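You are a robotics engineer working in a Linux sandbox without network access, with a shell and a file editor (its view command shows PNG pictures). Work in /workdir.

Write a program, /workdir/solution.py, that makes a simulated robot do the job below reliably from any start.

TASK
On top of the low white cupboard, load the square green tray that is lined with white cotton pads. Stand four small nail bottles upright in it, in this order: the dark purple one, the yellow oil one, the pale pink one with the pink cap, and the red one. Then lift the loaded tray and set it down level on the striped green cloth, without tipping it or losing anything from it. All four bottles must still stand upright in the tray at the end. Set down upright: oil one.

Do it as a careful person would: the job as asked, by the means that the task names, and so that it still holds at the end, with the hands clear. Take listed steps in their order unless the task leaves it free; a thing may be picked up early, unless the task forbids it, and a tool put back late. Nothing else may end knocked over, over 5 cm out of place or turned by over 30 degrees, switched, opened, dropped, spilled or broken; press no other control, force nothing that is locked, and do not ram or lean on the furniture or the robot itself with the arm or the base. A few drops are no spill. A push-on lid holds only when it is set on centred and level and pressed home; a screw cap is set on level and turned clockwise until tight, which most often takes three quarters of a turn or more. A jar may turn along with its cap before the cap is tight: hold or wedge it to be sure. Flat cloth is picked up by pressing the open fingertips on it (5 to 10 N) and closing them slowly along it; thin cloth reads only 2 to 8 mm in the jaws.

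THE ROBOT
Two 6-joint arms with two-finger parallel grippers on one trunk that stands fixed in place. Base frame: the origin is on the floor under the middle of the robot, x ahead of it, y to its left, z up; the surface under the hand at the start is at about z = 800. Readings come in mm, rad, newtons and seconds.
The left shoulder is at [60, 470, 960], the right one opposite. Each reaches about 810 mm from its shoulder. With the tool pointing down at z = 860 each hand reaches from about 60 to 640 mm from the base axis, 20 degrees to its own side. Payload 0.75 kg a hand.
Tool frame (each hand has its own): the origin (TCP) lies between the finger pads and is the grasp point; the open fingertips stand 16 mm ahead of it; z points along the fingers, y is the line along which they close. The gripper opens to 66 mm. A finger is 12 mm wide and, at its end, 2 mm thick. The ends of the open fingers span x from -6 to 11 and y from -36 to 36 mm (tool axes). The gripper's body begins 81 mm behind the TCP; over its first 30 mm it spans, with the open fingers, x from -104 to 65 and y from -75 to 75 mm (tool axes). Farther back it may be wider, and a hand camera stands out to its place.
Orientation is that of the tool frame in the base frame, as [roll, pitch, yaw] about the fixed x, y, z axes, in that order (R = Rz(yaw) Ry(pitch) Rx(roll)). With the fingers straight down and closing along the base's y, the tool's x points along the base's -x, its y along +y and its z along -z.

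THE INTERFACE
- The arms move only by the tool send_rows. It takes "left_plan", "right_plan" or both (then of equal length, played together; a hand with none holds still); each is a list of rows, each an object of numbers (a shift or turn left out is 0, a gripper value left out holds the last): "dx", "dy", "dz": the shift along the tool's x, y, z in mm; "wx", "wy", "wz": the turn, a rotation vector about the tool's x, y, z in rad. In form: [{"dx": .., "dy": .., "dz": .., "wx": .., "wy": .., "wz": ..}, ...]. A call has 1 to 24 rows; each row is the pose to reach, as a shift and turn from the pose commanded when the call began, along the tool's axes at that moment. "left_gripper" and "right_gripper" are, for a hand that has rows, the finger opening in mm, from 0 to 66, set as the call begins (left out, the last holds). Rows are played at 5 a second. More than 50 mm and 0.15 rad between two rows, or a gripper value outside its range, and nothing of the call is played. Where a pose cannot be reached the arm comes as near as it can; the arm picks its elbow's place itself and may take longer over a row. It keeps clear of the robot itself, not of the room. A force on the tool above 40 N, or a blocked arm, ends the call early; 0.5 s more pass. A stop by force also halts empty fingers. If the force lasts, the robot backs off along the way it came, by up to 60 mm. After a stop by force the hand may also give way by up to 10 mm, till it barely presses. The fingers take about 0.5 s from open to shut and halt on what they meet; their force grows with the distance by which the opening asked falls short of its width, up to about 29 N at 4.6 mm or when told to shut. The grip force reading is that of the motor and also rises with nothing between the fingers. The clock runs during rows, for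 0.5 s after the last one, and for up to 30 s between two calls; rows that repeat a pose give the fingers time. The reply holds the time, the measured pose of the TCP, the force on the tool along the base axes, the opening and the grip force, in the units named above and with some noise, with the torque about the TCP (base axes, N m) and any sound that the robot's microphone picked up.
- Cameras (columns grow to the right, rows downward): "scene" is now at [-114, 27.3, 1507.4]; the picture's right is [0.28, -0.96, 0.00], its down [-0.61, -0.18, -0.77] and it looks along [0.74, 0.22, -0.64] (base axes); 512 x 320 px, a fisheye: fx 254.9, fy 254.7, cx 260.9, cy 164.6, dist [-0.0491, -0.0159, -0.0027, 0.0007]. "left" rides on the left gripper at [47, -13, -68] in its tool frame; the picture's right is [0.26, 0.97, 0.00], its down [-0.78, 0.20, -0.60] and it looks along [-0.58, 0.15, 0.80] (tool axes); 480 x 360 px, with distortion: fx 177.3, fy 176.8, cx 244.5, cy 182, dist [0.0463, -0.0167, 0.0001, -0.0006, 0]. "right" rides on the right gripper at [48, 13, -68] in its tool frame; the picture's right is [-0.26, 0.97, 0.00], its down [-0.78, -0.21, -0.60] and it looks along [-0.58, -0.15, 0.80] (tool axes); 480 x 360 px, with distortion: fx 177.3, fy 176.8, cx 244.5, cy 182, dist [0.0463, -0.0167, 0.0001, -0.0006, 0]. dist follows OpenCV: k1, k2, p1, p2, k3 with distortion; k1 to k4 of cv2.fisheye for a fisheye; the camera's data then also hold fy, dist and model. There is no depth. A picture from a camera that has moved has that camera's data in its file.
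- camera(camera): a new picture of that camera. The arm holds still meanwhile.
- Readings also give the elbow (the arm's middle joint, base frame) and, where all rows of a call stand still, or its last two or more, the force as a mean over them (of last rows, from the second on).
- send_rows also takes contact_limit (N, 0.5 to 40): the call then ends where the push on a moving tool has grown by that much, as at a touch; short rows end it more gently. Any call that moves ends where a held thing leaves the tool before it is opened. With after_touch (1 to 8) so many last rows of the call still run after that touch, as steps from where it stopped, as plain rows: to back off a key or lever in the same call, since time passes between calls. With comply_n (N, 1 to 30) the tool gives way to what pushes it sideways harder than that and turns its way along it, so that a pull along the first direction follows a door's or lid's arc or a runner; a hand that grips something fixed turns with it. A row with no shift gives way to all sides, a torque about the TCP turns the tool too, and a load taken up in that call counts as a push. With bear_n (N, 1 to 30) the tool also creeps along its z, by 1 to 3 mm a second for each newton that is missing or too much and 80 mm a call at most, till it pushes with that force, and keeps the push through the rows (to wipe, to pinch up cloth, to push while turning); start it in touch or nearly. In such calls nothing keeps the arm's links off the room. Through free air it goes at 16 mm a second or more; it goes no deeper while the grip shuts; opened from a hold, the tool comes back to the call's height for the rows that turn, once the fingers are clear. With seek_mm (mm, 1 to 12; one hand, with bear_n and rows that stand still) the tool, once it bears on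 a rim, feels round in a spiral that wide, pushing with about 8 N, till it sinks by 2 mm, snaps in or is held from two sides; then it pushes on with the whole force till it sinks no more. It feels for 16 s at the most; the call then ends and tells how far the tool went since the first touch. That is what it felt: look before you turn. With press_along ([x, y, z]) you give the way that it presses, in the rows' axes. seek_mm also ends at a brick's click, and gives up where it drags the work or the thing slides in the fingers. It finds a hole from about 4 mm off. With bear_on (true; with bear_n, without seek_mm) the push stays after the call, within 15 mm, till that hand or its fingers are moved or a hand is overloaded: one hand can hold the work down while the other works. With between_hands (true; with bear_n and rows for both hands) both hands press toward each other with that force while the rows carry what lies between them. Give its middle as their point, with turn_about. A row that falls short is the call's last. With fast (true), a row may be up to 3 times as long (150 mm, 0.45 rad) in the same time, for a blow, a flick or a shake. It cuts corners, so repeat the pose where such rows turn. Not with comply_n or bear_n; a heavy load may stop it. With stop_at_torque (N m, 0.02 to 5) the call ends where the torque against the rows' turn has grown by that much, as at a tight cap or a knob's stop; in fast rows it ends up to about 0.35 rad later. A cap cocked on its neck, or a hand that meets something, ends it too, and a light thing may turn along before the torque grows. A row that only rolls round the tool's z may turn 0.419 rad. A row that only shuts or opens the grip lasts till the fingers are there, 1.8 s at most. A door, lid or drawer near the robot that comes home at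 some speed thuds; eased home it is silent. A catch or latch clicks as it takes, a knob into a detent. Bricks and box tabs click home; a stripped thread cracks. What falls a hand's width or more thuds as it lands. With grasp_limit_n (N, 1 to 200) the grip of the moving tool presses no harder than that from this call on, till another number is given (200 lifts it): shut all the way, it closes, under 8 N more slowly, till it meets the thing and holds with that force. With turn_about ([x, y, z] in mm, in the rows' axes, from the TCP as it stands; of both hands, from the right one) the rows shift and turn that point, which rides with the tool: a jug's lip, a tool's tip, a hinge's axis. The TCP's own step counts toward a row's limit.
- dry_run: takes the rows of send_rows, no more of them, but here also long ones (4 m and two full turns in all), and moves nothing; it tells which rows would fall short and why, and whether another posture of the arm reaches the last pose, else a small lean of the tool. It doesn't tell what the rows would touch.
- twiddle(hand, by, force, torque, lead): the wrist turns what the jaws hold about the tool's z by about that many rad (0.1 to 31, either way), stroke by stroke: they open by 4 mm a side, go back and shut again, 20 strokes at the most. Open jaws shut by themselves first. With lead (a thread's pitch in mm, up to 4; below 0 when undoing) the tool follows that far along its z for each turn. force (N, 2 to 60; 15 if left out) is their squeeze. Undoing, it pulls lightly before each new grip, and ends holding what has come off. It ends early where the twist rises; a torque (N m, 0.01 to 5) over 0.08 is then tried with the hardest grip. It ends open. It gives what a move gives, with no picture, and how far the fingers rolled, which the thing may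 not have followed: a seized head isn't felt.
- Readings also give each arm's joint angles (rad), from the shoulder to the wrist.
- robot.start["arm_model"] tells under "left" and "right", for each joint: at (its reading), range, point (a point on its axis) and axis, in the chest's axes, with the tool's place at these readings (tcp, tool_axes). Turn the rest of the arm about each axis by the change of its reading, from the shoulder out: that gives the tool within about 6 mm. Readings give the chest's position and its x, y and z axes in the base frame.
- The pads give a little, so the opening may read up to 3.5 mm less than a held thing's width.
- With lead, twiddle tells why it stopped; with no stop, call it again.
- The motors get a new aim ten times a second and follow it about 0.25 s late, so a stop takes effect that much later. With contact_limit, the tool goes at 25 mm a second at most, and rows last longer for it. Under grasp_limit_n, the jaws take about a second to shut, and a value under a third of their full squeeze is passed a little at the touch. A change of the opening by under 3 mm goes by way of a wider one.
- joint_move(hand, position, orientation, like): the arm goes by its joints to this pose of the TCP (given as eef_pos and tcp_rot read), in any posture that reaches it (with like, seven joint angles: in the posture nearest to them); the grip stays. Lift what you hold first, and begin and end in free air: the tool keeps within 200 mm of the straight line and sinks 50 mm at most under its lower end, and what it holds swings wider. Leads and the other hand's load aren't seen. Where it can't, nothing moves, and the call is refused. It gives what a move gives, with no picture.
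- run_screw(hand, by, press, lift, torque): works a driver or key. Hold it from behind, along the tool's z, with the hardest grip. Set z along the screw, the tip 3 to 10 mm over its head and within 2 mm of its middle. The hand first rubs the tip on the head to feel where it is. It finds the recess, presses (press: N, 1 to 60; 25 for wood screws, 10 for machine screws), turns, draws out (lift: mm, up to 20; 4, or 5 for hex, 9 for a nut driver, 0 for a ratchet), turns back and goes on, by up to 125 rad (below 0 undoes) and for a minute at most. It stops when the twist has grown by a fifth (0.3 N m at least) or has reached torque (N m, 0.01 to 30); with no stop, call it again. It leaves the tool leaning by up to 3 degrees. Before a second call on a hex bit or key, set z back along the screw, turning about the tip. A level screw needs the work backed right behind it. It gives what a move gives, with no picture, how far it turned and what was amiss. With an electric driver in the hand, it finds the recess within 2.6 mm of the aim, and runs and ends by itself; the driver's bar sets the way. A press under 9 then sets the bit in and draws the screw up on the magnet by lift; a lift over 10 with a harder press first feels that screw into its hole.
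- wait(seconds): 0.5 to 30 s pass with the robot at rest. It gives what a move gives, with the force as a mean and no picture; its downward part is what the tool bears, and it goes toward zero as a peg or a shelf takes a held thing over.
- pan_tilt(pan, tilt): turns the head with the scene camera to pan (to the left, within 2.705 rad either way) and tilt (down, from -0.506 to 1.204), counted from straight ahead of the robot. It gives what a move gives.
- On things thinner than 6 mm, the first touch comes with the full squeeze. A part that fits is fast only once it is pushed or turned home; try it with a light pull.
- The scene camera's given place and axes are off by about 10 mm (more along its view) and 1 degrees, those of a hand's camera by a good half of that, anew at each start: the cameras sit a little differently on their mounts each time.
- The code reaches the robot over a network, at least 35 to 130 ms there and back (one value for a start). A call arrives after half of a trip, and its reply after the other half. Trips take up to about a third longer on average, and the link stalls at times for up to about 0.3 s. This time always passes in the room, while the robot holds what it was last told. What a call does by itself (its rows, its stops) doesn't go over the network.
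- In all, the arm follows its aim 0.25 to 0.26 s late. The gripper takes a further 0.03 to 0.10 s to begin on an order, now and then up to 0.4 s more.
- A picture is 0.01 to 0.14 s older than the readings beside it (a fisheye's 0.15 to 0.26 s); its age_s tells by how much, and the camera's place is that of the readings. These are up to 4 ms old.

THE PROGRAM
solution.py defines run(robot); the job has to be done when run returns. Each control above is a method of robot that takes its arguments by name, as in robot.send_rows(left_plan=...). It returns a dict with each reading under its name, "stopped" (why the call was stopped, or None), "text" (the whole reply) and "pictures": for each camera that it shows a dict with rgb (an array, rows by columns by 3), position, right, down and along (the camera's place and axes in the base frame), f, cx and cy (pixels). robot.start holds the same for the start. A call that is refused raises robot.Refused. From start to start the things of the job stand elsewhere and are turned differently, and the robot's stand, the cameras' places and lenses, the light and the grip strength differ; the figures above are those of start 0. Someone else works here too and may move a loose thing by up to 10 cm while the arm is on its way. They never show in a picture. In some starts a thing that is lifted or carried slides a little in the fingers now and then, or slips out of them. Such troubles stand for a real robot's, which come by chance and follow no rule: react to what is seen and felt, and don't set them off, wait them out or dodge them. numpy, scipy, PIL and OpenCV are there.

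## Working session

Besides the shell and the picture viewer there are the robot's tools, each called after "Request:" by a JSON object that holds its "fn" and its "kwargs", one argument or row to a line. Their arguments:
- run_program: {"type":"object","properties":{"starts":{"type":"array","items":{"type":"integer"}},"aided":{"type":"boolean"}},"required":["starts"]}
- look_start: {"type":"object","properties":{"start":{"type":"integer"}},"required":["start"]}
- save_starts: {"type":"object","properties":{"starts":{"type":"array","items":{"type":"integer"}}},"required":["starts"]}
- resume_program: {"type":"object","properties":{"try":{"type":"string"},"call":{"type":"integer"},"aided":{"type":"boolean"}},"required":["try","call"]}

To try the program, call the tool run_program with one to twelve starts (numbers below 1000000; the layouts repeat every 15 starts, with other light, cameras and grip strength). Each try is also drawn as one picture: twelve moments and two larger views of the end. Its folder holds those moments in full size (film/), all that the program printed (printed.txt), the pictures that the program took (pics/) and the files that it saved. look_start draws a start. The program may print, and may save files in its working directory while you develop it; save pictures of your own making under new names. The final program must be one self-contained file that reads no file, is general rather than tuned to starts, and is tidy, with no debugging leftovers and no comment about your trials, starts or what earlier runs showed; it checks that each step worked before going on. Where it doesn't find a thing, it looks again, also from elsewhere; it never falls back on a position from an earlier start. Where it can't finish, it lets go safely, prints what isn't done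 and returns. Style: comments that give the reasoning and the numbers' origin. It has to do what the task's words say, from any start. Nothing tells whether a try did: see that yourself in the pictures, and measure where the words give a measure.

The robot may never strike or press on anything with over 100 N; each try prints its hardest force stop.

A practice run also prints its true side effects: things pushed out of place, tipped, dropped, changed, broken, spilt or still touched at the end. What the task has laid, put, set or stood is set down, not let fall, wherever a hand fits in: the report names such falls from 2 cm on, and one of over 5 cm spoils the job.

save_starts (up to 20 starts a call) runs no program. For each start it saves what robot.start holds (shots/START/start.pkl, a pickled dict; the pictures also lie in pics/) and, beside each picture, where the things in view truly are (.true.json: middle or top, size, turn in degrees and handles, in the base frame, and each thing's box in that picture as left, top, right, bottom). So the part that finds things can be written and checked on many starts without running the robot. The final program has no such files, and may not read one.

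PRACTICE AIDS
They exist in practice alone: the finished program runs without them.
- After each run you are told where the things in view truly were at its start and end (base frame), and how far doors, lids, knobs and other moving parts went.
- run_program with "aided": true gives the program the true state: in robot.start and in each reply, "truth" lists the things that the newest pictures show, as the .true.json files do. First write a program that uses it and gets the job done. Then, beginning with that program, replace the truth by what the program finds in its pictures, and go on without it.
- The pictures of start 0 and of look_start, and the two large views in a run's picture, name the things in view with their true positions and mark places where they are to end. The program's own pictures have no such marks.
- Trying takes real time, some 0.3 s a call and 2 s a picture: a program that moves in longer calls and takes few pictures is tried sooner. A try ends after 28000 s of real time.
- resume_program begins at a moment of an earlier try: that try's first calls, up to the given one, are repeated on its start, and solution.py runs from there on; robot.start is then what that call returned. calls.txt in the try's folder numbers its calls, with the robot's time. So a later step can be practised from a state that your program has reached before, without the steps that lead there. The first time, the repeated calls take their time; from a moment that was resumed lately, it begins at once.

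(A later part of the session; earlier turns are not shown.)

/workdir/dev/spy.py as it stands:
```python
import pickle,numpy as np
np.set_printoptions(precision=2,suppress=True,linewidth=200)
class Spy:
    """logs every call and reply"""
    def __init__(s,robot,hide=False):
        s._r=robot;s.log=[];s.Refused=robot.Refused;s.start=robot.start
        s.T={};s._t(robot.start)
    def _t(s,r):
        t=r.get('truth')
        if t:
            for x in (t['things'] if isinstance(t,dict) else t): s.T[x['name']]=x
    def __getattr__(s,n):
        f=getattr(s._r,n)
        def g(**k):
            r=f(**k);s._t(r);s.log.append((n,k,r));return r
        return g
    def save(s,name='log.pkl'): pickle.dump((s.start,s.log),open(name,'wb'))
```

```bash
cd /workdir/dev; cat p5_plan.py; cat tracer.py
```

```text
from p4_find import *
#--
PAD = np.array([5.0, 0.0, 11.0])        # the middle of the fingertips' pads, tool frame
FINGER_END = np.array([5.2, 0.0, 16.0])
SLACK = 24.0
GRIP_HEIGHT = 60.0
CARRY = 22.0
OPEN_PICK, OPEN_PLACE, OPEN_WALL = 46.0, 32.0, 13.0
ROOM = 12.0


def hand_points(width):
    """Points on the right hand's fingers, rail and camera (tool frame)."""
    finger = [a + t * (b - a) for a, b in zip(FINGER_HULL, FINGER_HULL[1:]) for t in (0, 1 / 3, 2 / 3)]
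    finger = np.array([c[k] + t * (c[k + 2] - c[k]) for c in finger for k in (0, 1) for t in np.linspace(0, 1, 4)])
    rail = [[x, y, z] for x in (-21, 0, 21) for y in np.linspace(-75, 75, 13) for z in (-72, -95)]
    camera = [[x, y, z] for x, z in ((41, -73), (54, -64), (60, -72), (65, -81)) for y in (3, 15, 27)]
    bracket = [[x, y, z] for x, z in ((-55, -105), (-80, -105), (-104, -105), (-104, -135)) for y in (-25, 0, 25)]
    return np.vstack([*fingers(finger, width), rail, camera, bracket])


HAND = {w: hand_points(w) for w in (OPEN_PICK, OPEN_PLACE, OPEN_WALL)}


def gripped(bottle):
    """The bottle (tool frame) as the shut fingers hold it: in their middle plane."""
    height, axis = (PAD - bottle.foot) @ bottle.axis, unit(bottle.axis * [1, 0, 1])
    return Bottle(bottle.kind, bottle.at(height) * [1, 0, 1] - height * axis, axis)


def room(points, others):
    """The least distance from points to the other bottles."""
    return min([b.distance(points).min() for b in others] + [100.0])


def merit(free):
    """More than ROOM is worth nothing more; the last few millimetres are worth much."""
    return min(free, ROOM) - 3 * max(5 - free, 0)


def plan_pick(chain, bottle, others):
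    """The best way to take a standing bottle by its cap. Gives (merit, p, R) or None."""
    cap, best = bottle.at(GRIP_HEIGHT), None
    for swing in np.radians([0, 12, -12, 24, -24, 36, -36, 50, -50]):
        for lean in np.radians(np.arange(18, 71, 2)):
            R = pointing(bearing(cap - chain.shoulder) + swing, lean)
            p = cap - R @ PAD
            if chain.slack(p + CARRY * UP, R) >= SLACK:
                value = merit(room(p + HAND[OPEN_PICK] @ R.T, others)) - 3 * abs(swing) - 12 * lean
                if best is None or value > best[0]:
                    best = value, p, R
                break
    return best


def plan_place(chain, held, R, spot, others):
    """The best way to stand a bottle (held: tool frame) on spot, turning only about the vertical. Gives (merit, p, R) or None."""
    R, best = levelling(R @ held.axis, UP) @ R, None
    radial = bearing(spot - chain.shoulder) - bearing(np.cross(R[:, 1], UP))
    for swing in np.radians([0, 15, -15, 30, -30, 45, -45, 60, -60]):
        turned = yawed(radial + swing) @ R
        p = spot - turned @ held.foot
        if chain.slack(p + CARRY * UP, turned) >= SLACK:
            value = merit(room(p + HAND[OPEN_PLACE] @ turned.T, others)) - 4 * abs(swing)
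            if best is None or value > best[0]:
                best = value, p, turned
    return best


def plan_spots(chain, waiting, spots, loaded):
    """Of all ways to share out the free spots, takes the one with the most room. Gives the first bottle's spot."""
    def total(order):
        value, placed = 0, list(loaded)
        for k, (bottle, spot) in enumerate(zip(waiting, order)):
            others = placed + waiting[k + 1:]
            pick = plan_pick(chain, bottle, others)
            if pick:
                held = bottle.seen_from(*pick[1:])
                place = plan_place(chain, held, pick[2], spot, others)
                way = np.linspace(bottle.foot, spot, 20) + CARRY * UP
                value += pick[0] + (place[0] if place else -100) + 0.3 * min(room(way, others), 35)
            placed.append(Bottle(bottle.kind, spot))
        return value
    return max(permutations(spots, min(len(waiting), len(spots))), key=total)[0]


def plan_carry(chain, held, start, goal, others):
    """A low way for the held bottle round the others, straight or by one corner. Gives its poses, or None."""
    (p0, R0), (p1, R1) = start, goal
    a, b, w = p0 + R0 @ held.foot, p1 + R1 @ held.foot, turn_of(R1 @ R0.T)
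    points = np.vstack([HAND[OPEN_PLACE], held.points()])
    need = min(ROOM, room(p0 + points @ R0.T, others) - 1, room(p1 + points @ R1.T, others) - 1)
    steps = np.arange(-200, 201, 16.0)
    corners = [(a + b) / 2 + [x, y, 0] for x in steps for y in steps] + [(a + b) / 2]
    corners = [c for c in corners if min(a[0], b[0]) - 45 < c[0] < max(a[0], b[0]) + 45]
    for c in sorted(corners, key=lambda c: np.linalg.norm(c - a) + np.linalg.norm(c - b)):
        first, whole = np.linalg.norm(c - a), np.linalg.norm(c - a) + np.linalg.norm(c - b)
        poses = []
        for t in eased(max(whole, 150 * np.linalg.norm(w)), 12):
            R = turn(t * w) @ R0
            p = np.array([np.interp(t * whole, [0, first, whole], k) for k in zip(a, c, b)]) - R @ held.foot
            if chain.slack(p, R) < SLACK - 8 or room(p + points @ R.T, others) < need:
                break
            poses.append((p, R))
        else:
            return poses
    return None


WALL = TRAY_HALF - 1.5
RAISE_LEAN = np.radians(38)


def rim_distance(points, tray):
    """The least distance from points to the tray's walls."""
    local = (points - tray[0]) @ tray[1]
    return np.maximum(np.abs(np.abs(local[:, :2]).max(1) - WALL) - 1.5, local[:, 2] - TRAY_HIGH).min()


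def plan_raise(hand, bottle, others, tray):
    """How to stand a lying bottle up where it is: the hand takes the cap leaning towards the foot, and turns over the foot's edge.
    Gives the hand's poses, the grasp first, or None."""
    axis = unit(bottle.axis * [1, 1, 0])
    R = pointing(bearing(axis), -RAISE_LEAN)
    p = bottle.at(GRIP_HEIGHT) - R @ PAD
    edge, w = bottle.foot - BODY_RADIUS * UP, turn_of(levelling(bottle.axis, UP))
    poses = [(p, R)] + [(edge + 12 * UP + turn(t * w) @ (p - edge), turn(t * w) @ R) for t in np.r_[0, eased(90, 6)]]
    points = np.vstack([HAND[OPEN_PICK], bottle.seen_from(p, R).points()])
    for p, R in poses[::3] + poses[-1:] + [(poses[0][0] + 80 * UP, poses[0][1])]:
        if hand.chain.slack(p, R) < SLACK or min(room(p + points @ R.T, others), rim_distance(p + points @ R.T, tray)) < 8 \
                or hand.posture(p, R) is None:
            return None
    return poses if np.abs((edge - tray[0]) @ tray[1])[:2].max() > TRAY_HALF + 45 else None


def plan_fetch(hand, bottle, beds, others, tray, floor, back):
    """The best way to take a fallen bottle and lay it as one of beds. Unknown things stand beyond x = back.
    Gives (opening, grasp, laying pose) or None."""
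    level, options = unit(bottle.axis * [1, 1, 0]), []
    for sign, skew, pitch, roll in product((1, -1), (0, 0.4, -0.4), np.radians(np.arange(-48, 49, 12)), np.radians(np.arange(-45, 46, 9))):
        R = yawed(skew) @ turn(roll * level) @ pointing(bearing(sign * level), pitch)
        for height, width in ((GRIP_HEIGHT, OPEN_PLACE), (68.0, OPEN_PLACE), (17.0, OPEN_PICK)):
            p = bottle.at(height) - R @ PAD
            if hand.chain.slack(p + 60 * UP, R) < SLACK:
                continue
            points = p + HAND[width] @ R.T
            p[2] += max(floor + 3 - points[:, 2].min(), 0)
            rise = np.linalg.norm(bottle.at(height) - R @ PAD - p)
            points = np.vstack([p + (HAND[width] - [0, 0, k]) @ R.T for k in (0, 25)])
            free = min(room(points, others), 3 * rim_distance(points, tray), np.maximum(back - points[:, 0], points[:, 2] - floor - 140).min())
            if rise < 5 and free > 1:
                options.append((merit(free) - 15 * abs(skew) - 5 * abs(roll) - 2 * abs(pitch) - rise - 0.1 * abs(height - GRIP_HEIGHT), width, p, R))
    for _, width, p, R in sorted(options, key=lambda o: -o[0]):
        start = hand.posture(p, R)
        if start is None or hand.posture(p + 90 * UP, R) is None:
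            continue
        held, ends = gripped(bottle.seen_from(p, R)), []
        axis = R @ held.axis
        for bed in beds:
            turned = yawed(bearing(bed.axis) - bearing(axis)) @ levelling(axis, unit(axis * [1, 1, 0])) @ R
            there = bed.foot - turned @ held.foot
            end = hand.posture(there, turned)
            if end is not None and hand.chain.slack(there + 90 * UP, turned) > SLACK and room(there + HAND[width] @ turned.T, others) > ROOM:
                ends.append((np.abs(end - start).sum(), there, turned))
        if ends:
            return width, (p, R), min(ends, key=lambda e: e[0])[1:]
    return None


MOST_TURN = np.radians(25)
SAG = np.radians(1.0)


def tray_spots(tray, wall):
    """Four places in the tray; the two by the wall that will be gripped leave room for the inner finger."""
    out, along = SIDES[wall], np.cross(UP, SIDES[wall])
    return [tray[0] + tray[1] @ (v * out + s * u * along + 2 * UP) for v, u in ((-36, 32), (15, 39)) for s in (1, -1)]


def plan_tray(hand, tray, cloth, bottles, walls=range(4)):
    """The best grip on a wall from which the hand reaches the cloth too. Gives (wall, p, R, the tray's turn) or None."""
    by = np.clip(wrap(bearing(cloth[1][:, 0]) - bearing(tray[1][:, 0]), np.pi / 2), -MOST_TURN, MOST_TURN)
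    best = None
    for wall in walls:
        out = tray[1] @ SIDES[wall]
        along = np.cross(UP, out)
        others = bottles or [Bottle('', s) for s in tray_spots(tray, wall)]
        for sign in (1, -1):
            R = turn(SAG * along) @ pointing(bearing(sign * along), 0)
            for shift in (0, 3, -3, 6, -6, 10, -10):
                p = tray[0] + WALL * out + shift * along + 2.0 * UP - R @ FINGER_END
                ends = [(p + 60 * UP, R), (cloth[0] + yawed(by) @ (p - tray[0]), yawed(by) @ R)]
                slack = min(hand.chain.slack(*e) for e in ends)
                roll = max(abs(wrap(bearing(-e[1][:, 0]) - bearing(e[0] - hand.chain.shoulder))) for e in ends)
                value = merit(room(p + HAND[OPEN_WALL] @ R.T, others)) - 0.25 * abs(shift) - roll + 0.05 * min(slack, 90)
                if slack >= SLACK / 2 and (best is None or value > best[0]) and all(hand.posture(*e) is not None for e in ends):
                    best = value, wall, p, R, by
    return best and best[1:]
"""dev wrapper: prints what Job does next to the truth"""
from p6_job import *
import p6_job,pickle,traceback
from spy import Spy
N=dict(purple='plum polish bottle',oil='cuticle oil bottle',pink='pink gel bottle',red='red polish bottle',tray='cotton pad tray',cloth='small terry cloth')
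def f(x):
    if isinstance(x,np.ndarray): return '('+','.join('%.1f'%v for v in x)+')'
    return '%.1f'%x if isinstance(x,(float,np.floating)) else str(x)
LOG=open('trace.txt','w')
def say(*a): LOG.write(' '.join(map(f,a))+'\n');LOG.flush()
def foot(t,k):
    return np.array(t['centre'])-[0,0,23 if k in ORDER else 6 if k=='tray' else 3]
def snap(job):
    return pickle.dumps(({h.side:{k:v for k,v in h.__dict__.items() if k not in('robot','reply')} for h in(job.hand,job.watcher)},{k:v for k,v in job.__dict__.items() if k not in('hand','watcher','fit') and not callable(v)}))
def restore(job,robot,path,call):
    S=pickle.load(open(path,'rb'));H,k=pickle.loads(S[call])
    for h in(job.hand,job.watcher):h.__dict__.update(H[h.side])
    job.__dict__.update(k)
def run(robot,resume=None,todo=None):
    robot=Spy(robot);T=robot.T;S={}
    if resume:
        robot.start=pickle.load(open(f'/workdir/runs/{resume[0]}/log.pkl','rb'))[0]
    job=Job(robot)
    if resume: restore(job,robot,f'/workdir/runs/{resume[0]}/snaps.pkl',resume[1])
    def tr(k):
        t=T.get(N[k]);return '' if not t else f"true {f(foot(t,k))} tilt {t.get('tilt')} yaw {t.get('yaw')}"
    def wrapm(name,after):
        m=getattr(job,name,None)
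        if m is None:return
        def g(*a,**k):
            try:r=m(*a,**k)
            except Mishap as e:
                if not hasattr(e,'said'):say(len(robot.log),name,'MISHAP',str(e)[:200]);e.said=1
                raise
            S[len(robot.log)]=snap(job)
            if after:say(len(robot.log),'%.0fs'%job.hand.reply['clock'],name,*after(r,*a))
            return r
        setattr(job,name,g)
    def err(k,p): return p-foot(T[N[k]],k)-(job.table-800)*UP if N[k] in T else p
    def world():
        h=job.held;p,R=job.hand.pose();b=Bottle(h.kind,p+R@h.foot,R@h.axis);return [h.kind,'tool',h.foot,'err',err(h.kind,b.foot),'tilt',np.degrees(b.tilt()),tr(h.kind),'w',job.hand.width]
    def every():return ['tray',err('tray',job.tray[0]),'cloth',err('cloth',job.cloth[0])]+[err(k,job.bottles[k].foot) for k in ORDER]
    wrapm('get_ready',lambda r:['miss',job.miss,job.nf,'z',job.table]+every()+[np.degrees(job.hand.offset)])
    wrapm('survey',lambda r:every()+[job.stood,job.delivered(),tr('tray')])
    wrapm('pick',lambda r,k:world());wrapm('in_hand',lambda r:world())
    wrapm('load',lambda r,k:[k,'in tray',(job.bottles[k].foot-job.tray[0])@job.tray[1],'err',err(k,job.bottles[k].foot),tr(k),'tray',err('tray',job.tray[0]),tr('tray')])
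    wrapm('pinch',lambda r,*a:['tip',job.hand.pose()[0]+job.hand.pose()[1]@FINGER_END-job.table*UP,job.hand.width,job.hand.force,tr('tray')])
    wrapm('tray_in_hand',lambda r,*a:['tip',job.hand.pose()[0]+job.hand.pose()[1]@FINGER_END-job.table*UP,job.hand.width,tr('tray'),[T[N[k]]['tilt'] for k in ORDER if N[k] in T]]+[job.fit.good,err('tray',job.fit.p),np.degrees(np.cross(UP,job.fit.R[:,2]))])
    wrapm('free_hand',lambda r:[]);wrapm('carry_tray',None);wrapm('set_down',None);wrapm('carry',None);wrapm('right_up',lambda r,k:[k,tr(k)]);wrapm('fetch',lambda r,k:[k,job.bottles[k].at(23),job.bottles[k].axis*100,tr(k)]);wrapm('take_fallen',lambda r,*a:world());wrapm('put_down',None)
    try: say('RESULT',todo(job) if todo else job.do())
    except Exception as e:
        say(traceback.format_exc());print(repr(e))
    for i,(n,a,r) in enumerate(robot.log):
        if r.get('stopped'):say('STOP',i+1,r['stopped'][:150])
    open('state.pkl','wb').write(snap(job));pickle.dump(S,open('snaps.pkl','wb'))
    robot.save()
```

```bash
cd /workdir/dev; sed -n 1,330p p6_job.py
```

```text
from p5_plan import *
#--
ORDER = ['purple', 'oil', 'pink', 'red']
TABLE = 800.0
PARK = np.array([290.0, 190.0, 1125.0])
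LOOKOUTS = [(450, -40), (420, -260), (440, 90), (540, -120), (330, -100), (540, 40), (330, 60), (500, -330)]
ROUGH = dict(spans=(12, 6, 3, 2.5), spread=(20, 20, 15, 0.06, 0.06, 0.1))
CLOTH_HIGH, CLOTH_GREEN = 5.0, 1.2
TRAY_LIFT, LEG = 32.0, 100.0
MOST_SAG = np.radians(9)
FALLEN_TILT = 0.65


def facing(p, target, roll=0.0):
    d = target - p
    return pointing(bearing(d), np.arctan2(np.hypot(d[0], d[1]), -d[2])) @ yawed(roll)


def apart(a, b):
    return float(np.linalg.norm(np.subtract(a[:2], b[:2])))


class Job:
    def __init__(self, robot):
        self.hand, self.watcher = Hand(robot, 'right'), Hand(robot, 'left')
        self.table = TABLE
        self.tray = self.cloth = self.wall = None
        self.bottles = {}
        self.ready, self.parked = False, False
        self.stood = 0              # so many bottles stand in the tray in their order
        self.held = self.home = None
        self.pinched = None
        self.benches = self.back = None
        self.carried = False

    # What is known

    def loaded(self, kind):
        bottle = self.bottles.get(kind)
        return bool(bottle) and bottle.tilt() < 0.15 and np.abs((bottle.foot - self.tray[0]) @ self.tray[1])[:2].max() < TRAY_HALF - 12

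    def others(self, kind):
        return [b for k, b in self.bottles.items() if k != kind]

    def off_cloth(self, p):
        """How far p is from the cloth's middle, along the farther of its two axes."""
        return np.abs((p - self.cloth[0]) @ self.cloth[1])[:2].max() if self.cloth else np.inf

    def ground(self, p):
        """The point under p on the cupboard, or on the cloth."""
        return np.r_[p[:2], self.table + CLOTH_HIGH * (self.off_cloth(p) < CLOTH_HALF)]

    def delivered(self):
        """All four corners of the tray lie on the cloth."""
        return max(self.off_cloth(self.tray[0] + TRAY_HALF * self.tray[1] @ (n + np.cross(UP, n))) for n in SIDES) < CLOTH_HALF

    def take_tray(self, tray):
        """What stands in the tray moves with it."""
        for kind in list(filter(self.loaded, ORDER)):
            self.bottles[kind] = Bottle(kind, tray[0] + tray[1] @ self.tray[1].T @ (self.bottles[kind].foot - self.tray[0]))
        self.tray = tray

    # Looking

    def park(self):
        if not self.parked:
            self.watcher.move(PARK, facing(PARK, np.r_[LOOKOUTS[0], TABLE]))
            self.parked = True

    def watch(self, target):
        """A picture of target from the left hand, which comes as near as it can."""
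        target = np.r_[target[:2], self.table]
        way = unit((PARK - target) * [1, 1, 0])
        for back in range(260, 700, 20):
            p = target + min(back, (PARK - target) @ way) * way + (PARK[2] - self.table) * UP
            if self.watcher.chain.slack(p, facing(p, target)) > 2 * SLACK:
                break
        self.parked = False
        if apart(p, self.watcher.pose()[0]) > 15 or self.watcher.pose()[1][:, 2] @ unit(target - p) < 0.99:
            self.watcher.move(p, facing(p, target))
        return self.watcher.look()

    def clear_height(self, R):
        return self.table + CAP_TOP + 26 - (HAND[OPEN_PICK] @ R[2]).min()

    def go(self, p, R, grip):
        """Takes the empty hand there, over all the bottles."""
        self.park()
        self.hand.follow([(np.r_[p[:2], max(p[2], self.clear_height(R) - 4)], R) for p, R in self.hand.sweep(p, R, 30)], grip)

    def look_at(self, target, distance=260.0, lean=30, swing=0, roll=0):
        """A picture of target from the right hand, which leans further where it wouldn't reach."""
        hand, target = self.hand, np.r_[target[:2], self.table]
        for degrees in range(lean, 66, 3):
            R = pointing(bearing(target - hand.chain.shoulder) + np.radians(swing), np.radians(degrees)) @ yawed(np.radians(roll))
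            p = target - distance * R[:, 2]
            p[2] = max(p[2], self.clear_height(R))
            if hand.chain.slack(p, R) > 1.5 * SLACK and hand.posture(p, R) is not None:
                self.go(p, R, 66)
                break
        return hand.look()

    def fit_tray(self, views, p, R, bottles=()):
        return TrayFit(views, self.ground(p), R, bottles=bottles, ground=CLOTH_GREEN if self.off_cloth(p) < CLOTH_HALF else 1)

    def see_tray(self, views):
        """Takes the tray's place from these views. False if they don't show it."""
        fit = self.fit_tray(views, *self.tray, self.bottles.values())
        for some in [views] + [[v] for v in views if len(views) > 1]:
            found = not fit.sure and seek_tray(some, self.table)
            other = found and self.fit_tray(views, *found[:2])
            if other and other.sure:
                fit = other
        if fit.good:
            by = wrap(bearing(fit.R[:, 0]) - bearing(self.tray[1][:, 0]), np.pi / 2)
            self.take_tray((self.ground(fit.p), yawed(by) @ self.tray[1]))
        return fit.good

    def see_bottle(self, kind, views):
        """Takes the bottle's place from two or more views. False if they don't show it."""
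        was = self.bottles.get(kind)
        bottle, agree = fit_cap(views, was, (6, 6, 2, 0.05, 0.05, 0.1)) if was else (None, [])
        if len(agree) < 2 or apart(bottle.foot, was.foot) > 8:
            bottle = seek_bottle(views, kind, self.table, least=2)
        if not bottle and len(views) > 2:
            bottle = was and seek_bottle(views[-4:], kind, self.table, was.foot, 150, FLAT + PROPPED, 3) \
                or seek_bottle(views[-4:], kind, self.table, ways=FLAT, least=3)
        if bottle:
            self.bottles[kind] = bottle
        return bool(bottle)

    def see_cloth(self, views):
        found = seek_cloth(views, self.table, self.tray)
        if found:
            self.cloth = found[:2]
        return bool(found)

    def find(self, name, see, views, was, distance):
        """Looks till see(views) has it: where it was, from three sides, and then all over the cupboard."""
        views = list(views)
        places = [(was, swing) for swing in (0, 30, -30) if was is not None] + [(t, 0) for t in LOOKOUTS]
        while not (views and see(views)):
            if not places:
                raise Mishap('the %s is not to be seen' % name)
            target, swing = places.pop(0)
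            views.append(self.look_at(target, distance, 20, swing))

    def find_tray(self, views=()):
        was = self.tray[0]
        self.find('tray', lambda v: self.see_tray(v[-2:]), views, was, 170)
        if apart(self.tray[0], was) > 25:
            self.see_tray([self.look_at(self.tray[0], 170, 20)])

    def find_bottle(self, kind, views=()):
        was = self.bottles.get(kind)
        self.find(kind + ' bottle', lambda v: self.see_bottle(kind, v), views, was and was.foot, 220)

    def find_cloth(self, views=()):
        was = self.cloth and self.cloth[0]
        self.find('cloth', self.see_cloth, views, was, 300)
        if was is not None and apart(self.cloth[0], was) > 25:
            self.see_cloth([self.look_at(self.cloth[0], 300, 20)])

    def survey(self):
        """Finds everything anew."""
        self.park()
        views = [self.watcher.look()] + [self.look_at(self.tray[0], 200, 25, swing) for swing in (-25, 25)]
        self.find_tray(views)
        self.find_cloth()
        for kind in ORDER:
            self.find_bottle(kind, views)
        self.stood = min([self.stood] + [k for k, kind in enumerate(ORDER) if not self.loaded(kind)])

    # Getting ready

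    def get_ready(self):
        hand, watcher = self.hand, self.watcher
        watcher.move([*watcher.pose()[0][:2], PARK[2]])
        self.park()
        for arm in (hand, watcher):
            for attempt in range(4):
                views = []
                for width in (44, 66):
                    arm.hold(3, grip=width)
                    views.append(arm.look())
                if fit_mount(arm, views):
                    break
                arm.move(arm.pose()[0], arm.pose()[1] @ yawed(0.4))
            else:
                raise Mishap('the %s camera does not show its fingers' % arm.side)
        views = [watcher.look()]
        for target in LOOKOUTS:
            views.append(self.look_at(target))
            found = seek_tray(views[-1:], TABLE) or seek_tray(views, TABLE)
            if found:
                break
        else:
            raise Mishap('the tray is not to be seen')
        views, fits, target = views[:1], [], found[0]
        for how in [(260, 30, 0, 0), (190, 25, -35, 0), (160, 0, 0, -50), (135, 0, 0, 50), (160, 25, 30, 0), (170, 42, 0, 0), (300, 10, -20, 0)]:
            views.append(self.look_at(target, *how))
        views += [self.look_at(t) for t in LOOKOUTS[2::-2]] + [self.look_at(LOOKOUTS[1])]
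        self.parked = False
        for p, roll in [(PARK + [90, -110, 0], 0.6), (PARK + [10, -160, 0], -0.6), (PARK + [70, -60, 0], -0.3)]:
            watcher.move(p, facing(p, target, roll))
            views.append(watcher.look())
        self.park()
        for view in views:
            found = seek_tray([view], TABLE)
            fit = found and apart(found[0], target) < 70 and TrayFit([view], *found[:2], **ROUGH)
            if fit and fit.good:
                fits.append(fit)
        if sum(f.edges[0][0].hand is hand for f in fits) < 5:
            raise Mishap('too few pictures show the tray')
        self.tray, miss = calibrate([hand, watcher], fits, TABLE)
        self.miss=miss;self.nf=len(fits)
        if miss > 2.0:
            raise Mishap('the pictures of the tray disagree')
        self.table = self.tray[0][2]
        for view in views:
            view.update()
        for kind in ORDER:
            self.find_bottle(kind, views)
        self.find_cloth(views)
        self.wall = self.wall_grip([])[0]
        self.benches = [self.tray[0]]
        self.back = max(b.foot[0] for b in self.bottles.values()) + 45
        self.ready = True

    # The bottles

    def hover(self, p, R):
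        """Over and a little behind the grasp p, R, where the camera shows the whole bottle."""
        p = p + 45 * UP - 30 * unit(np.cross(R[:, 1], UP))
        return np.r_[p[:2], max(p[2], self.clear_height(R))], R

    def cap_grip(self, kind):
        plan = plan_pick(self.hand.chain, self.bottles[kind], self.others(kind))
        if plan is None:
            raise Mishap('the %s bottle is out of reach' % kind)
        return plan[1:]

    def pick(self, kind):
        """Takes the bottle by its cap."""
        hand = self.hand
        for _ in range(4):
            was = self.bottles[kind]
            if was.tilt() > FALLEN_TILT:
                raise Mishap('the %s bottle lies' % kind)
            self.go(*self.hover(*self.cap_grip(kind)), OPEN_PICK)
            view = hand.look()
            bottle, agree = fit_cap([view], was)
            if agree and apart(bottle.foot, was.foot) < 8:
                break
            bottle = seek_bottle([view], kind, self.table, was.foot)
            if bottle:
                self.bottles[kind] = bottle
            else:
                self.find_bottle(kind, [view, self.watcher.look()])
        else:
            raise Mishap('the %s bottle does not stay where it is' % kind)
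        self.bottles[kind] = bottle
        p, R = self.cap_grip(kind)
        hand.move(p, R, step=12)
        for _ in range(4):
            bottle, agree = fit_cap([hand.look()], bottle, (6, 6, 1.5, 0.01, 0.01, 0.01))
            if not agree:
                raise Mishap('the %s bottle is not between the fingers' % kind)
            self.bottles[kind] = bottle
            p = bottle.at(GRIP_HEIGHT) - R @ PAD
            if (np.abs((p - hand.pose()[0]) @ R) < [2.5, 1.0, 2.5]).all():
                break
            hand.move(p, R, step=6)
        self.grip(bottle)
        self.home = bottle.foot

    def grip(self, bottle):
        """Shuts the fingers on the bottle, which they bring into their middle plane."""
        self.hand.hold(4, grip=0)
        if not self.holding():
            raise Mishap('the fingers missed the %s bottle' % bottle.kind)
        self.held = gripped(bottle.seen_from(*self.hand.pose()))

    def holding(self):
        return 12 < self.hand.width < 2 * BODY_RADIUS + 1

    def in_hand(self):
        """Sees where the bottle now sits in the fingers: it can slide and turn in their middle plane only. Gives the view."""
        p, R = self.hand.pose()
        if not self.holding():
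            raise Mishap('the %s bottle has slipped out' % self.held.kind)
        view, was = self.hand.look(), self.held.placed(p, R)
        axes = np.c_[np.cross(R[:, 1], was.axis), R[:, 1], was.axis]
        bottle, agree = fit_cap([view], was, (1, 1, 5, 0.002, 0.04, 0.002), axes, (8.0, 4.0, 2.5, 1.5))
        if agree:
            self.held = gripped(bottle.seen_from(p, R))
        return view

    def choose_spot(self):
        """The held bottle's place in the tray, in the tray's frame."""
        spots = tray_spots(self.tray, self.wall)
        placed = [self.bottles[k] for k in ORDER if k != self.held.kind and self.loaded(k)]
        for bottle in placed:
            spots.pop(int(np.argmin([apart(s, bottle.foot) for s in spots])))
        waiting = [b for b in map(self.bottles.get, ORDER) if b not in placed]
        return (plan_spots(self.hand.chain, waiting, spots, placed) - self.tray[0]) @ self.tray[1]

    def standing_on(self, spot):
        """The hand's pose at which the held bottle stands on spot."""
        plan = plan_place(self.hand.chain, self.held, self.hand.pose()[1], spot, self.others(self.held.kind))
        if plan is None:
            raise Mishap('the place for the %s bottle is out of reach' % self.held.kind)
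        return plan[1:]

    def carry(self, spot):
        """Brings the held bottle over spot: low and round the others, and over them only where there is no such way."""
        hand = self.hand
        p, R = self.standing_on(spot)
        over = np.r_[p[:2], p[2] - spot[2] + self.table + CARRY]
        way = plan_carry(hand.chain, self.held, hand.pose(), (over, R), self.others(self.held.kind))
        if way is None:
            self.hop(over, R)
        hand.move(over, R, step=8, way=way)

    def hop(self, p, R):
        """Takes the held bottle over the pose p, R, at the least height at which nothing is in its way."""
        hand, others = self.hand, self.others(self.held.kind)
        points, way = np.vstack([HAND[OPEN_PLACE], self.held.points()]), hand.sweep(p, R, 16)
        for lift in range(20, 130, 10):
            clouds = [place + lift * UP + points @ axes.T for place, axes in way]
```

```bash
cd /workdir/dev; sed -n 330,600p p6_job.py; cat calls.py events.py showrun.py replay.py edit.py
```

```text
            clouds = [place + lift * UP + points @ axes.T for place, axes in way]
            if min(min(room(c, others), c[:, 2].min() - self.table - TRAY_HIGH) for c in clouds) > ROOM:
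                break
        hand.move(hand.pose()[0] + lift * UP, step=8, within=4)
        hand.follow([(place + lift * UP, axes) for place, axes in way])

    def put_down(self, p, R, width=OPEN_PLACE):
        """Lowers the held bottle till it rests, with the hand at p, R, and lets go of it."""
        hand = self.hand
        hand.move(p + 9 * UP, R, step=6, within=2)
        hand.move(p - 1.0 * UP, R, step=4, free=False)
        if hand.pose()[0][2] > p[2] + 2:
            hand.move(p - 3.0 * UP, R, step=4, free=False)
        hand.hold(4, grip=width)
        self.bottles[self.held.kind] = self.held.placed(p, R)
        self.held = None

    def set_down(self, p, R):
        self.put_down(p, R)
        p, R = self.hand.pose()
        self.hand.follow(self.hand.line(p + 30 * UP, R, 10) + [self.hover(p, R)])

    def load(self, kind):
        hand = self.hand
        self.pick(kind)
        hand.move(hand.pose()[0] + CARRY * UP, step=6, within=3)
        self.see_tray([self.in_hand(), self.watcher.look()])
        place = self.choose_spot()
        for _ in range(4):
            spot = self.tray[0] + self.tray[1] @ place
            self.carry(spot)
            if not self.see_tray([self.in_hand(), self.watcher.look()]):
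                raise Mishap('the tray is not under the %s bottle' % kind)
            if apart(spot, self.tray[0] + self.tray[1] @ place) < 6:
                break
        else:
            raise Mishap('the tray does not stay where it is')
        spot = self.tray[0] + self.tray[1] @ place
        self.set_down(*self.standing_on(spot))
        view = hand.look()
        bottle, agree = fit_cap([view], self.bottles[kind], (6, 6, 1.5, 0.03, 0.03, 0.01))
        if agree:
            self.bottles[kind] = bottle
        else:
            self.find_bottle(kind, [view, self.watcher.look()])
        if not self.loaded(kind):
            raise Mishap('the %s bottle does not stand in the tray' % kind)
        self.stood, self.carried = self.stood + 1, False

    # A fallen bottle

    def take_fallen(self, kind, width, p, R):
        """Comes down along the fingers to the grasp p, R, corrects it by a close look, and grips."""
        hand, was = self.hand, self.bottles[kind]
        near = p - 28 * R[:, 2]
        self.go(np.r_[near[:2], max(near[2], self.clear_height(R))], R, width)
        hand.move(near, R, step=10, within=2)
        bottle, agree = fit_cap([hand.look()], was, (6, 6, 1, 0.02, 0.02, 0.08))
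        if not agree:
            bottle = was
        p = p + (bottle.at(50.0) - was.at(50.0)) * [1, 1, 0]
        hand.move(p, R, step=6, within=2.5)
        self.grip(bottle)
        self.home = None

    def fetch(self, kind):
        """Lays a fallen bottle where there is room to stand it up: across the arm, which can then swing the hand from side to side."""
        hand, bottle, others = self.hand, self.bottles[kind], self.others(kind)
        beds = []
        for bench, swing in product([self.cloth[0]] + self.benches, np.radians([90, -90, 65, -65, 115, -115])):
            axis = heading(bearing(bench - hand.chain.shoulder) + swing)
            bed = Bottle(kind, self.ground(bench) + BODY_RADIUS * UP, axis)
            if all(plan_raise(hand, bed.varied(0, a * UP), others, self.tray) for a in (-0.15, 0.15)):
                beds.append(bed)
        plan = plan_fetch(hand, bottle, beds, others, self.tray, self.ground(bottle.foot)[2] + 2, self.back)
        if plan is None:
            raise Mishap('the fallen %s bottle cannot be got at' % kind)
        width, grasp, (p, R) = plan
        self.take_fallen(kind, width, *grasp)
        self.hop(p, R)
        self.put_down(p, R, width)
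        hand.move(p - 28 * R[:, 2], R, step=8)
        self.rise()
        self.find_bottle(kind, [self.watcher.look()])

    def right_up(self, kind):
        hand = self.hand
        way = plan_raise(hand, self.bottles[kind], self.others(kind), self.tray)
        if way is None:
            self.fetch(kind)
            way = plan_raise(hand, self.bottles[kind], self.others(kind), self.tray)
        if way is None:
            raise Mishap('the fallen %s bottle has rolled away' % kind)
        self.take_fallen(kind, OPEN_PICK, *way[0])
        hand.follow(way[1:])
        self.in_hand()
        p, R = hand.pose()
        foot, R = self.ground(self.held.placed(p, R).foot), levelling(R @ self.held.axis, UP) @ R
        self.set_down(foot - R @ self.held.foot, R)
        self.find_bottle(kind, [hand.look()])
        if self.bottles[kind].tilt() > FALLEN_TILT:
            raise Mishap('the %s bottle has fallen again' % kind)

    # The tray

    def wall_grip(self, bottles):
        plan = plan_tray(self.hand, self.tray, self.cloth, bottles)
        if plan is None:
            raise Mishap('the tray or the cloth is out of reach')
        return plan

    def pinch(self):
        """Takes the tray by a wall."""
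        hand = self.hand
        _, p, R, _ = self.wall_grip(list(self.bottles.values()))
        was = self.tray[0]
        self.go(p + 105 * UP, R, OPEN_WALL)
        self.watch(was)
        hand.move(p + 105 * UP, R, within=2)
        hand.move(p + 60 * UP, R, step=10, within=2)
        if not self.see_tray([hand.look(), self.watcher.look()]) or apart(was, self.tray[0]) > 5:
            raise Mishap('the tray is not under the hand')
        hand.move(p + 18 * UP, R, step=10, within=1.2)
        hand.move(p + 4 * UP, R, step=5, free=False)
        hand.hold(3, grip=6)
        hand.move(p - 3 * UP, R, step=3, free=False)
        if hand.pose()[0][2] > p[2] + 2:
            hand.move(p - 6 * UP, R, step=3, free=False)
        if hand.pose()[0][2] > p[2] + 5:
            raise Mishap('the fingers do not get down beside the wall')
        hand.hold(5, grip=0)
        p, R = hand.pose()
        middle = (self.tray[0] - p) @ R
        middle[1] = np.sign(middle[1]) * WALL        # the fingers have drawn the wall between them
        self.pinched = middle, R.T @ self.tray[1]

    def hanging(self):
        """The pose of the pinched tray."""
        p, R = self.hand.pose()
        return p + R @ self.pinched[0], R @ self.pinched[1]

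    def holding_tray_at(self, p, yaw):
        """The hand's pose at which the pinched tray is level at p."""
        R = yawed(yaw) @ self.pinched[1].T
        return p - R @ self.pinched[0], R

    def tray_in_hand(self):
        """Sees how the tray now hangs in the fingers. Gives the view."""
        (p, R), tray = self.hand.pose(), self.hanging()
        view = self.watch(tray[0])
        fit = TrayFit([view], *tray, spread=(2, 2, 2, 0.1, 0.1, 0.05), pivot=p + R @ FINGER_END,
                      ground=CLOTH_GREEN if self.off_cloth(tray[0]) < CLOTH_HALF + TRAY_HALF else 1)
        self.fit = fit
        if not fit.good:
            raise Mishap('the tray is not to be seen in the fingers')
        self.pinched = (fit.p - p) @ R, R.T @ fit.R
        if abs(self.pinched[1][2, 2]) < np.cos(MOST_SAG):
            raise Mishap('the tray sags in the fingers')
        return view

    def carry_tray(self):
        hand = self.hand
        self.survey()
        if self.stood < len(ORDER):
            return
        yaw = bearing(self.tray[1][:, 0]) + self.wall_grip(list(self.bottles.values()))[3]
        self.pinch()
        hand.move(hand.pose()[0] + TRAY_LIFT * UP, step=5, free=False, within=4)
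        for _ in range(8):
            view = self.tray_in_hand()
            p, R = self.hanging()
            if self.off_cloth(p) > CLOTH_HALF:
                found = seek_cloth([view], self.table, (p, R))
                if found and apart(found[0], self.cloth[0]) > 20:
                    self.cloth = found[:2]
            left = apart(p, self.cloth[0])
            if left < 10:
                break
            part, now = 1 / np.ceil(left / LEG), bearing(R[:, 0])
            goal = np.r_[(p + part * (self.cloth[0] - p))[:2], self.table + TRAY_LIFT]
            hand.move(*self.holding_tray_at(goal, now + part * wrap(yaw - now)), step=10, free=False)
        self.put_tray_down()
        self.carried = True
        self.survey()

    def put_tray_down(self):
        """Lowers the tray, level, till it rests; then the fingers open and go straight up between the bottles."""
        hand, (p, R) = self.hand, self.hanging()
        tray = self.ground(p), yawed(bearing(R[:, 0]))
        p, R = self.holding_tray_at(tray[0], bearing(R[:, 0]))
        hand.move(p - 2 * UP, R, step=4, free=False)
        if hand.pose()[0][2] > p[2] + 1.5:
            hand.move(p - 5 * UP, R, step=3, free=False)
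        self.take_tray((self.ground(self.hanging()[0]), tray[1]))
        self.pinched = None
        hand.hold(4, grip=OPEN_WALL - 3)
        p, R = hand.pose()
        hand.move(p + 25 * UP, R, step=6)
        hand.move(p + 110 * UP, levelling(R[:, 2], -UP) @ R, step=10)

    # The whole

    def free_hand(self):
        """After a mishap: puts down what the hand still holds, and takes it up out of the way."""
        hand = self.hand
        if self.held and self.holding() and self.home is not None:
            self.carry(self.home)
            self.set_down(*self.standing_on(self.home))
        if self.pinched:
            self.put_tray_down()
        if self.held:
            p, R = hand.pose()
            bottle = self.held.placed(p, R)
            p = p + (self.ground(bottle.foot)[2] - bottle.points()[:, 2].min()) * UP
            if self.holding():
                self.put_down(p, R, OPEN_PICK)
            else:
                hand.hold(3, grip=OPEN_PLACE)
                self.bottles[bottle.kind], self.held = self.held.placed(p, R), None
        self.rise()

    def rise(self):
        p, R = self.hand.pose()
        if p[2] < self.clear_height(R):
            self.hand.move(np.r_[p[:2], self.clear_height(R)], step=10)

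    def finished(self):
        return self.ready and self.stood == len(ORDER) and self.carried and self.delivered()

    def do(self):
        upset = False
        mishaps = 0
        while mishaps < 4:
            try:
                if upset:
                    self.free_hand()
                    if self.ready:
                        self.survey()
                    upset = False
                if self.finished():
                    return True
                fallen = [k for k, b in self.bottles.items() if b.tilt() > FALLEN_TILT]
                if not self.ready:
                    self.get_ready()
                elif fallen:
                    self.right_up(fallen[0])
                elif self.stood < len(ORDER):
                    self.load(ORDER[self.stood])
                else:
                    self.carry_tray()
            except Mishap as mishap:
                print('Trying again: %s.' % mishap)
                upset, mishaps = True, mishaps + 1
        return False
import pickle,sys,numpy as np
st,L=pickle.load(open(f'/workdir/runs/{sys.argv[1]}/log.pkl','rb'));names=sys.argv[4:]
for i in range(int(sys.argv[2]),min(int(sys.argv[3]),len(L))+1):
    n,a,r=L[i-1];t=r.get('truth') or [];t=t['things'] if isinstance(t,dict) else t
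    tt=[(x['name'].split()[0],[int(v) for v in x['centre']],x.get('tilt')) for x in t if any(k in x['name'] for k in names) and 'brush' not in x['name']]
    if 'right_plan' in a:
        P=a['right_plan'];print(i,len(P),'rows',np.round([P[-1][k] for k in('dx','dy','dz')]),r['clock'],r['right_eef_pos'],r['right_force'],r['right_grip_width'],r['right_finger_force'],(r['stopped'] or '')[:60],*tt)
    else: print(i,n,a.get('camera','left'),*tt)
"""short digest of runs: mishaps, moves of things that aren't held, slides"""
import pickle,sys,glob,re,numpy as np
N={'plum polish bottle':'plum','cuticle oil bottle':'oil','pink gel bottle':'pink','red polish bottle':'red','cotton pad tray':'tray','small terry cloth':'cloth'}
for d in sorted(sum([glob.glob(f'/workdir/runs/{a}*') for a in sys.argv[1:]],[]),key=lambda d:(d.split('/')[-1][:3],int(d.split('start')[1]))):
    st,L=pickle.load(open(d+'/log.pkl','rb'));last={};out=[];w=66;heldsince=-1
    for i,(n,a,r) in enumerate([(0,0,st)]+L):
        w=r.get('right_grip_width',w)
        if w<25:heldsince=i
        t=r.get('truth') or []
        for x in (t['things'] if isinstance(t,dict) else t):
            k=N.get(x['name'])
            if not k:continue
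            c=np.array(x['centre'])
            if k in last:
                j,c0=last[k];m=np.linalg.norm(c-c0)
                if m>3.5 and heldsince<j:out.append(f'{k} moved {np.round(c-c0).astype(int).tolist()} @{j}-{i}')
            last[k]=i,c
    tr=open(d+'/trace.txt').read();prev=None
    for l in tr.split('\n'):
        m=re.match(r'(\d+) \S+ (pick|in_hand) (\w+) tool \((.*?)\) err \((.*?)\) tilt (\S+) true \((.*?)\) tilt (\d+)',l)
        if m:
            t=np.array(eval(m[4]))
            if m[2]=='in_hand' and (np.linalg.norm(t-prev)>3.5 or int(m[8])>3):out.append(f'slide {m[3]} @{m[1]} {np.round(t-prev).tolist()} tilt {m[6]}/{m[8]} z{eval(m[7])[2]-800:.0f}')
            prev=t
        if 'MISHAP' in l or 'Error' in l:out.append(l[:130])
    tips=re.findall(r'pinch tip \(.*?,.*?,(.*?)\)',tr);tilts=re.findall(r'tray_in_hand .*? tilt (\d+)',tr)
    print(d.split('/')[-1],re.findall('RESULT (.*)',tr),len(L),'tip',*tips,'tilts',*tilts,'|','; '.join(out))
from replay import *
import sys
run=sys.argv[1];want=[int(x) for x in sys.argv[2].split(',')];cols=int(sys.argv[3]);sc=float(sys.argv[4]) if len(sys.argv)>4 else 1
st,L=pickle.load(open(f'/workdir/runs/{run}/log.pkl','rb'));ims=[]
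for c in want:
    while L[c-1][0]!='camera':c+=1
    n,a,r=L[c-1];im=show(View(r['pictures'][a['camera']]));im=cv2.resize(im,(int(480*sc),int(360*sc)),interpolation=cv2.INTER_AREA);cv2.putText(im,f'{c} {a["camera"]}',(3,14),0,.5,(0,0,255),1);ims.append(im)
while len(ims)%cols:ims.append(ims[0]*0)
cv2.imwrite('/workdir/view/a.png',np.vstack([np.hstack(ims[i:i+cols]) for i in range(0,len(ims),cols)]))
from p3_view import *
from exp1 import load
import pickle
np.set_printoptions(precision=2,suppress=True,linewidth=200)
def views(run,state,hands=None):
    """[(call, View, truth so far, tool pose)]"""
    st,L=pickle.load(open(f'/workdir/runs/{run}/log.pkl','rb'))
    H,k=load(None,f'/workdir/runs/{state}');T={};out=[]
    for h in H.values():
        try:h.take(st)
        except: pass
    for i,(n,a,r) in enumerate(L):
        if 'right_eef_pos' in r:
            for h in H.values():h.take(r)
        t=r.get('truth')
        for x in (t['things'] if isinstance(t,dict) else t or []):T[x['name']]=x
        if n=='camera' and a['camera']!='scene':
            h=H[a['camera']];out.append((i+1,View(r['pictures'][h.side],h),dict(T),h.pose()))
    return out,H,k
def show(v,g=.6): return (np.clip(v.rgb/1.15,0,1)**g*255).astype(np.uint8)[...,::-1].copy()
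NAMES=['plum polish bottle','cuticle oil bottle','pink gel bottle','red polish bottle']
def sub(f,*pairs):
    s=open(f).read()
    for a,b in pairs:
        if isinstance(a,tuple):
            i=s.index(a[0]);j=s.index(a[1],i) if a[1] else len(s);s=s[:i]+b+s[j:]
        else:
            assert a in s,(f,a);s=s.replace(a,b)
    open(f,'w').write(s)
```

```bash
cd /workdir/dev; python events.py 017; cat ../runs/017_start15/trace.txt | cut -c1-260 | head -20; python calls.py 017_start15 38 75 plum "cotton pad tray"
```

```text
017_start12 ['True'] 203 tip 1.2 tilts 1 1 1 1 | 84 pick MISHAP the pink bottle is not between the fingers; 103 pick MISHAP the pink bottle is not between the fingers
017_start13 ['True'] 168 tip 2.8 tilts 1 4 2 1 | 
017_start14 ['False'] 0 tip tilts | 0 get_ready MISHAP the left arm cannot reach [ 289.    1. 1065.]; 0 get_ready MISHAP the left arm cannot reach [ 289.    1. 1065.]; 0 get_ready MISHAP the left arm cannot reach [ 289.    1. 1065.]; 0 get_ready MISHAP the left arm cannot reach [ 289.    1. 1065.]
017_start15 ['False'] 151 tip tilts | slide purple @56 [0.0, 0.0, 0.0] tilt 0.1/4 z2; 57 load MISHAP the tray is not under the purple bottle; 95 survey MISHAP the tray is not to be seen; 123 survey MISHAP the tray is not to be seen; 151 survey MISHAP the tray is not to be seen
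017_start16 ['True'] 164 tip 1.6 tilts 1 0 1 2 | 
017_start17 ['False'] 178 tip 2.5 tilts 0 2 2 2 | 155 fetch MISHAP the fallen pink bottle cannot be got at; 162 fetch MISHAP the fallen pink bottle cannot be got at; 171 fetch MISHAP the fallen pink bottle cannot be got at; 178 fetch MISHAP the fallen pink bottle cannot be got at
017_start19 ['True'] 163 tip 1.6 tilts 1 1 0 | 
017_start20 ['True'] 157 tip 5.0 tilts 0 2 1 1 | 
017_start21 ['True'] 197 tip -0.2 tilts 0 1 3 | 43 get_ready MISHAP the pictures of the tray disagree
43 62s get_ready miss 0.5 14 z 802.7 tray (-2.1,0.4,0.0) cloth (-1.0,0.0,0.0) (-0.5,1.0,-0.0) (-0.5,2.3,-0.0) (-2.9,2.4,1.4) (-3.0,1.7,-0.3) (-0.1,-0.7,0.3,0.4,0.3,-0.6)
50 104s pick purple tool (23.2,-0.0,66.1) err (-4.2,0.5,1.6) tilt 0.2 true (545.0,-90.0,800.0) tilt 1 yaw -90.0 w 16.9
52 106s in_hand purple tool (23.2,-0.0,66.1) err (-2.5,-1.3,18.7) tilt 0.6 true (542.0,-88.0,804.0) tilt 2 yaw -92.0 w 14.6
56 114s in_hand purple tool (23.2,-0.0,66.1) err (-7.9,-0.9,19.8) tilt 0.1 true (359.0,-73.0,802.0) tilt 4 yaw -78.0 w 14.2
57 load MISHAP the tray is not under the purple bottle
67 142s free_hand
95 survey MISHAP the tray is not to be seen
95 211s free_hand
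123 survey MISHAP the tray is not to be seen
123 283s free_hand
151 survey MISHAP the tray is not to be seen
RESULT False
38 send_rows left ('plum', [545, -90, 823], 0) ('cotton', [392, -63, 806], 0)
39 send_rows left ('plum', [545, -90, 823], 0) ('cotton', [392, -63, 806], 0)
40 camera left ('plum', [545, -90, 823], 0) ('cotton', [392, -63, 806], 0)
41 send_rows left ('plum', [545, -90, 823], 0) ('cotton', [392, -63, 806], 0)
42 camera left ('plum', [545, -90, 823], 0) ('cotton', [392, -63, 806], 0)
43 send_rows left ('plum', [545, -90, 823], 0) ('cotton', [392, -63, 806], 0)
44 24 rows [-208.   81.  234.] 97.0 [522.6, -106.1, 919.3] [-11.2, -8.8, -4.2] 46.1 0.1  ('plum', [545, -90, 823], 0) ('cotton', [392, -63, 806], 0)
45 camera right ('plum', [545, -90, 823], 0) ('cotton', [392, -63, 806], 0)
46 12 rows [-12.   1.  54.] 100.1 [544.1, -87.6, 869.7] [-4.5, -4.0, -3.4] 46.1 0.1  ('plum', [545, -90, 823], 0) ('cotton', [392, -63, 806], 0)
47 camera right ('plum', [545, -90, 823], 0) ('cotton', [392, -63, 806], 0)
48 5 rows [ 1.  0. -1.] 101.8 [543.7, -88.5, 869.1] [2.8, 1.9, -1.8] 46.1 0.0  ('plum', [545, -90, 823], 0) ('cotton', [392, -63, 806], 0)
49 camera right ('plum', [545, -90, 823], 0) ('cotton', [392, -63, 806], 0)
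50 4 rows [0. 0. 0.] 103.5 [543.7, -88.5, 869.2] [10.4, 6.5, 0.7] 16.9 22.7  ('plum', [545, -90, 823], 1) ('cotton', [392, -63, 806], 0)
51 10 rows [ -7.   0. -20.] 106.2 [543.1, -88.2, 890.2] [-10.8, -9.1, -3.7] 14.6 22.8  ('plum', [542, -88, 827], 2) ('cotton', [392, -63, 806], 0)
52 camera right ('plum', [542, -88, 827], 2) ('cotton', [392, -63, 806], 0)
53 camera left ('plum', [543, -88, 827], 2) ('cotton', [392, -63, 806], 0)
54 24 rows [131. 129. -48.] 112.2 [356.7, -72.1, 891.0] [12.4, 15.1, -2.2] 14.2 22.7  ('plum', [362, -73, 825], 4) ('cotton', [138, 13, 204], 83)
55 5 rows [4. 2. 7.] 113.8 [353.5, -71.4, 890.7] [6.1, 7.4, 1.2] 14.2 23.0  ('plum', [359, -73, 825], 4) ('cotton', [277, 1, 35], 27)
56 camera right ('plum', [359, -73, 825], 4) ('cotton', [277, 1, 35], 27)
57 camera left ('plum', [359, -73, 825], 4) ('cotton', [277, 1, 35], 27)
58 24 rows [ -88. -161.   39.] 120.6 [536.3, -86.7, 890.1] [-22.3, -16.6, -2.2] 14.2 22.7  ('plum', [540, -89, 824], 3) ('cotton', [277, 1, 35], 27)
59 6 rows [ -8.  -3. -10.] 122.4 [543.3, -88.2, 890.4] [-3.6, -1.4, -1.3] 14.2 22.8  ('plum', [547, -91, 824], 4) ('cotton', [277, 1, 35], 27)
60 8 rows [ 4.  0. 11.] 124.6 [547.9, -86.6, 890.1] [7.6, 5.6, 5.3] 14.2 22.8  ('plum', [548, -90, 824], 5) ('cotton', [277, 1, 35], 27)
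61 8 rows [1. 0. 0.] 126.8 [546.5, -88.0, 889.7] [-9.8, -8.5, -0.4] 14.2 23.0  ('plum', [547, -91, 824], 3) ('cotton', [277, 1, 35], 27)
62 8 rows [ 0. -0.  0.] 129.2 [545.6, -88.3, 889.3] [-4.6, -4.3, 1.5] 14.2 22.6  ('plum', [548, -90, 823], 2) ('cotton', [277, 1, 35], 27)
63 7 rows [ 0.  0. -0.] 131.3 [545.9, -88.8, 889.2] [4.6, 4.1, 3.6] 14.2 23.0  ('plum', [548, -90, 823], 1) ('cotton', [277, 1, 35], 27)
64 13 rows [3. 0. 9.] 134.5 [549.4, -85.8, 889.4] [11.2, 7.3, 11.2] 14.2 22.5  ('plum', [549, -88, 824], 3) ('cotton', [277, 1, 35], 27)
65 14 rows [1. 0. 2.] 137.9 [548.6, -86.0, 889.2] [-1.3, -0.4, 9.5] 14.4 23.3  ('plum', [549, -88, 823], 2) ('cotton', [277, 1, 35], 27)
66 4 rows [0. 0. 0.] 139.9 [548.9, -86.4, 889.4] [5.0, 3.5, 1.9] 32.4 0.0  ('plum', [548, -88, 823], 0) ('cotton', [277, 1, 35], 27)
67 10 rows [  2.  -1. -72.] 142.5 [524.8, -104.5, 934.1] [5.4, 4.6, 1.3] 32.4 0.2  ('plum', [548, -88, 823], 0) ('cotton', [277, 1, 35], 27)
68 camera left ('plum', [548, -88, 823], 0) ('cotton', [277, 1, 35], 27)
69 17 rows [135. 134. -98.] 146.6 [316.6, -98.7, 981.2] [-0.7, -0.4, -2.5] 66.1 0.1  ('plum', [548, -88, 823], 0) ('cotton', [277, 1, 35], 27)
70 camera right ('plum', [548, -88, 823], 0) ('cotton', [277, 1, 35], 27)
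71 18 rows [-27. -66.  14.] 151.0 [371.5, -144.2, 979.2] [-1.1, -0.3, -3.1] 66.1 0.1  ('plum', [548, -88, 823], 0) ('cotton', [277, 1, 35], 27)
72 camera right ('plum', [548, -88, 823], 0) ('cotton', [277, 1, 35], 27)
73 11 rows [-20.  25.  32.] 155.3 [355.9, -107.6, 958.0] [4.2, 3.8, 0.7] 66.1 0.0  ('plum', [548, -88, 823], 0) ('cotton', [277, 1, 35], 27)
74 camera right ('plum', [548, -88, 823], 0) ('cotton', [277, 1, 35], 27)
75 13 rows [ -7. -30.   3.] 160.0 [382.7, -120.5, 957.7] [-2.3, -0.7, -3.2] 66.1 0.1  ('plum', [548, -88, 823], 0) ('cotton', [278, 1, 35], 27)
```

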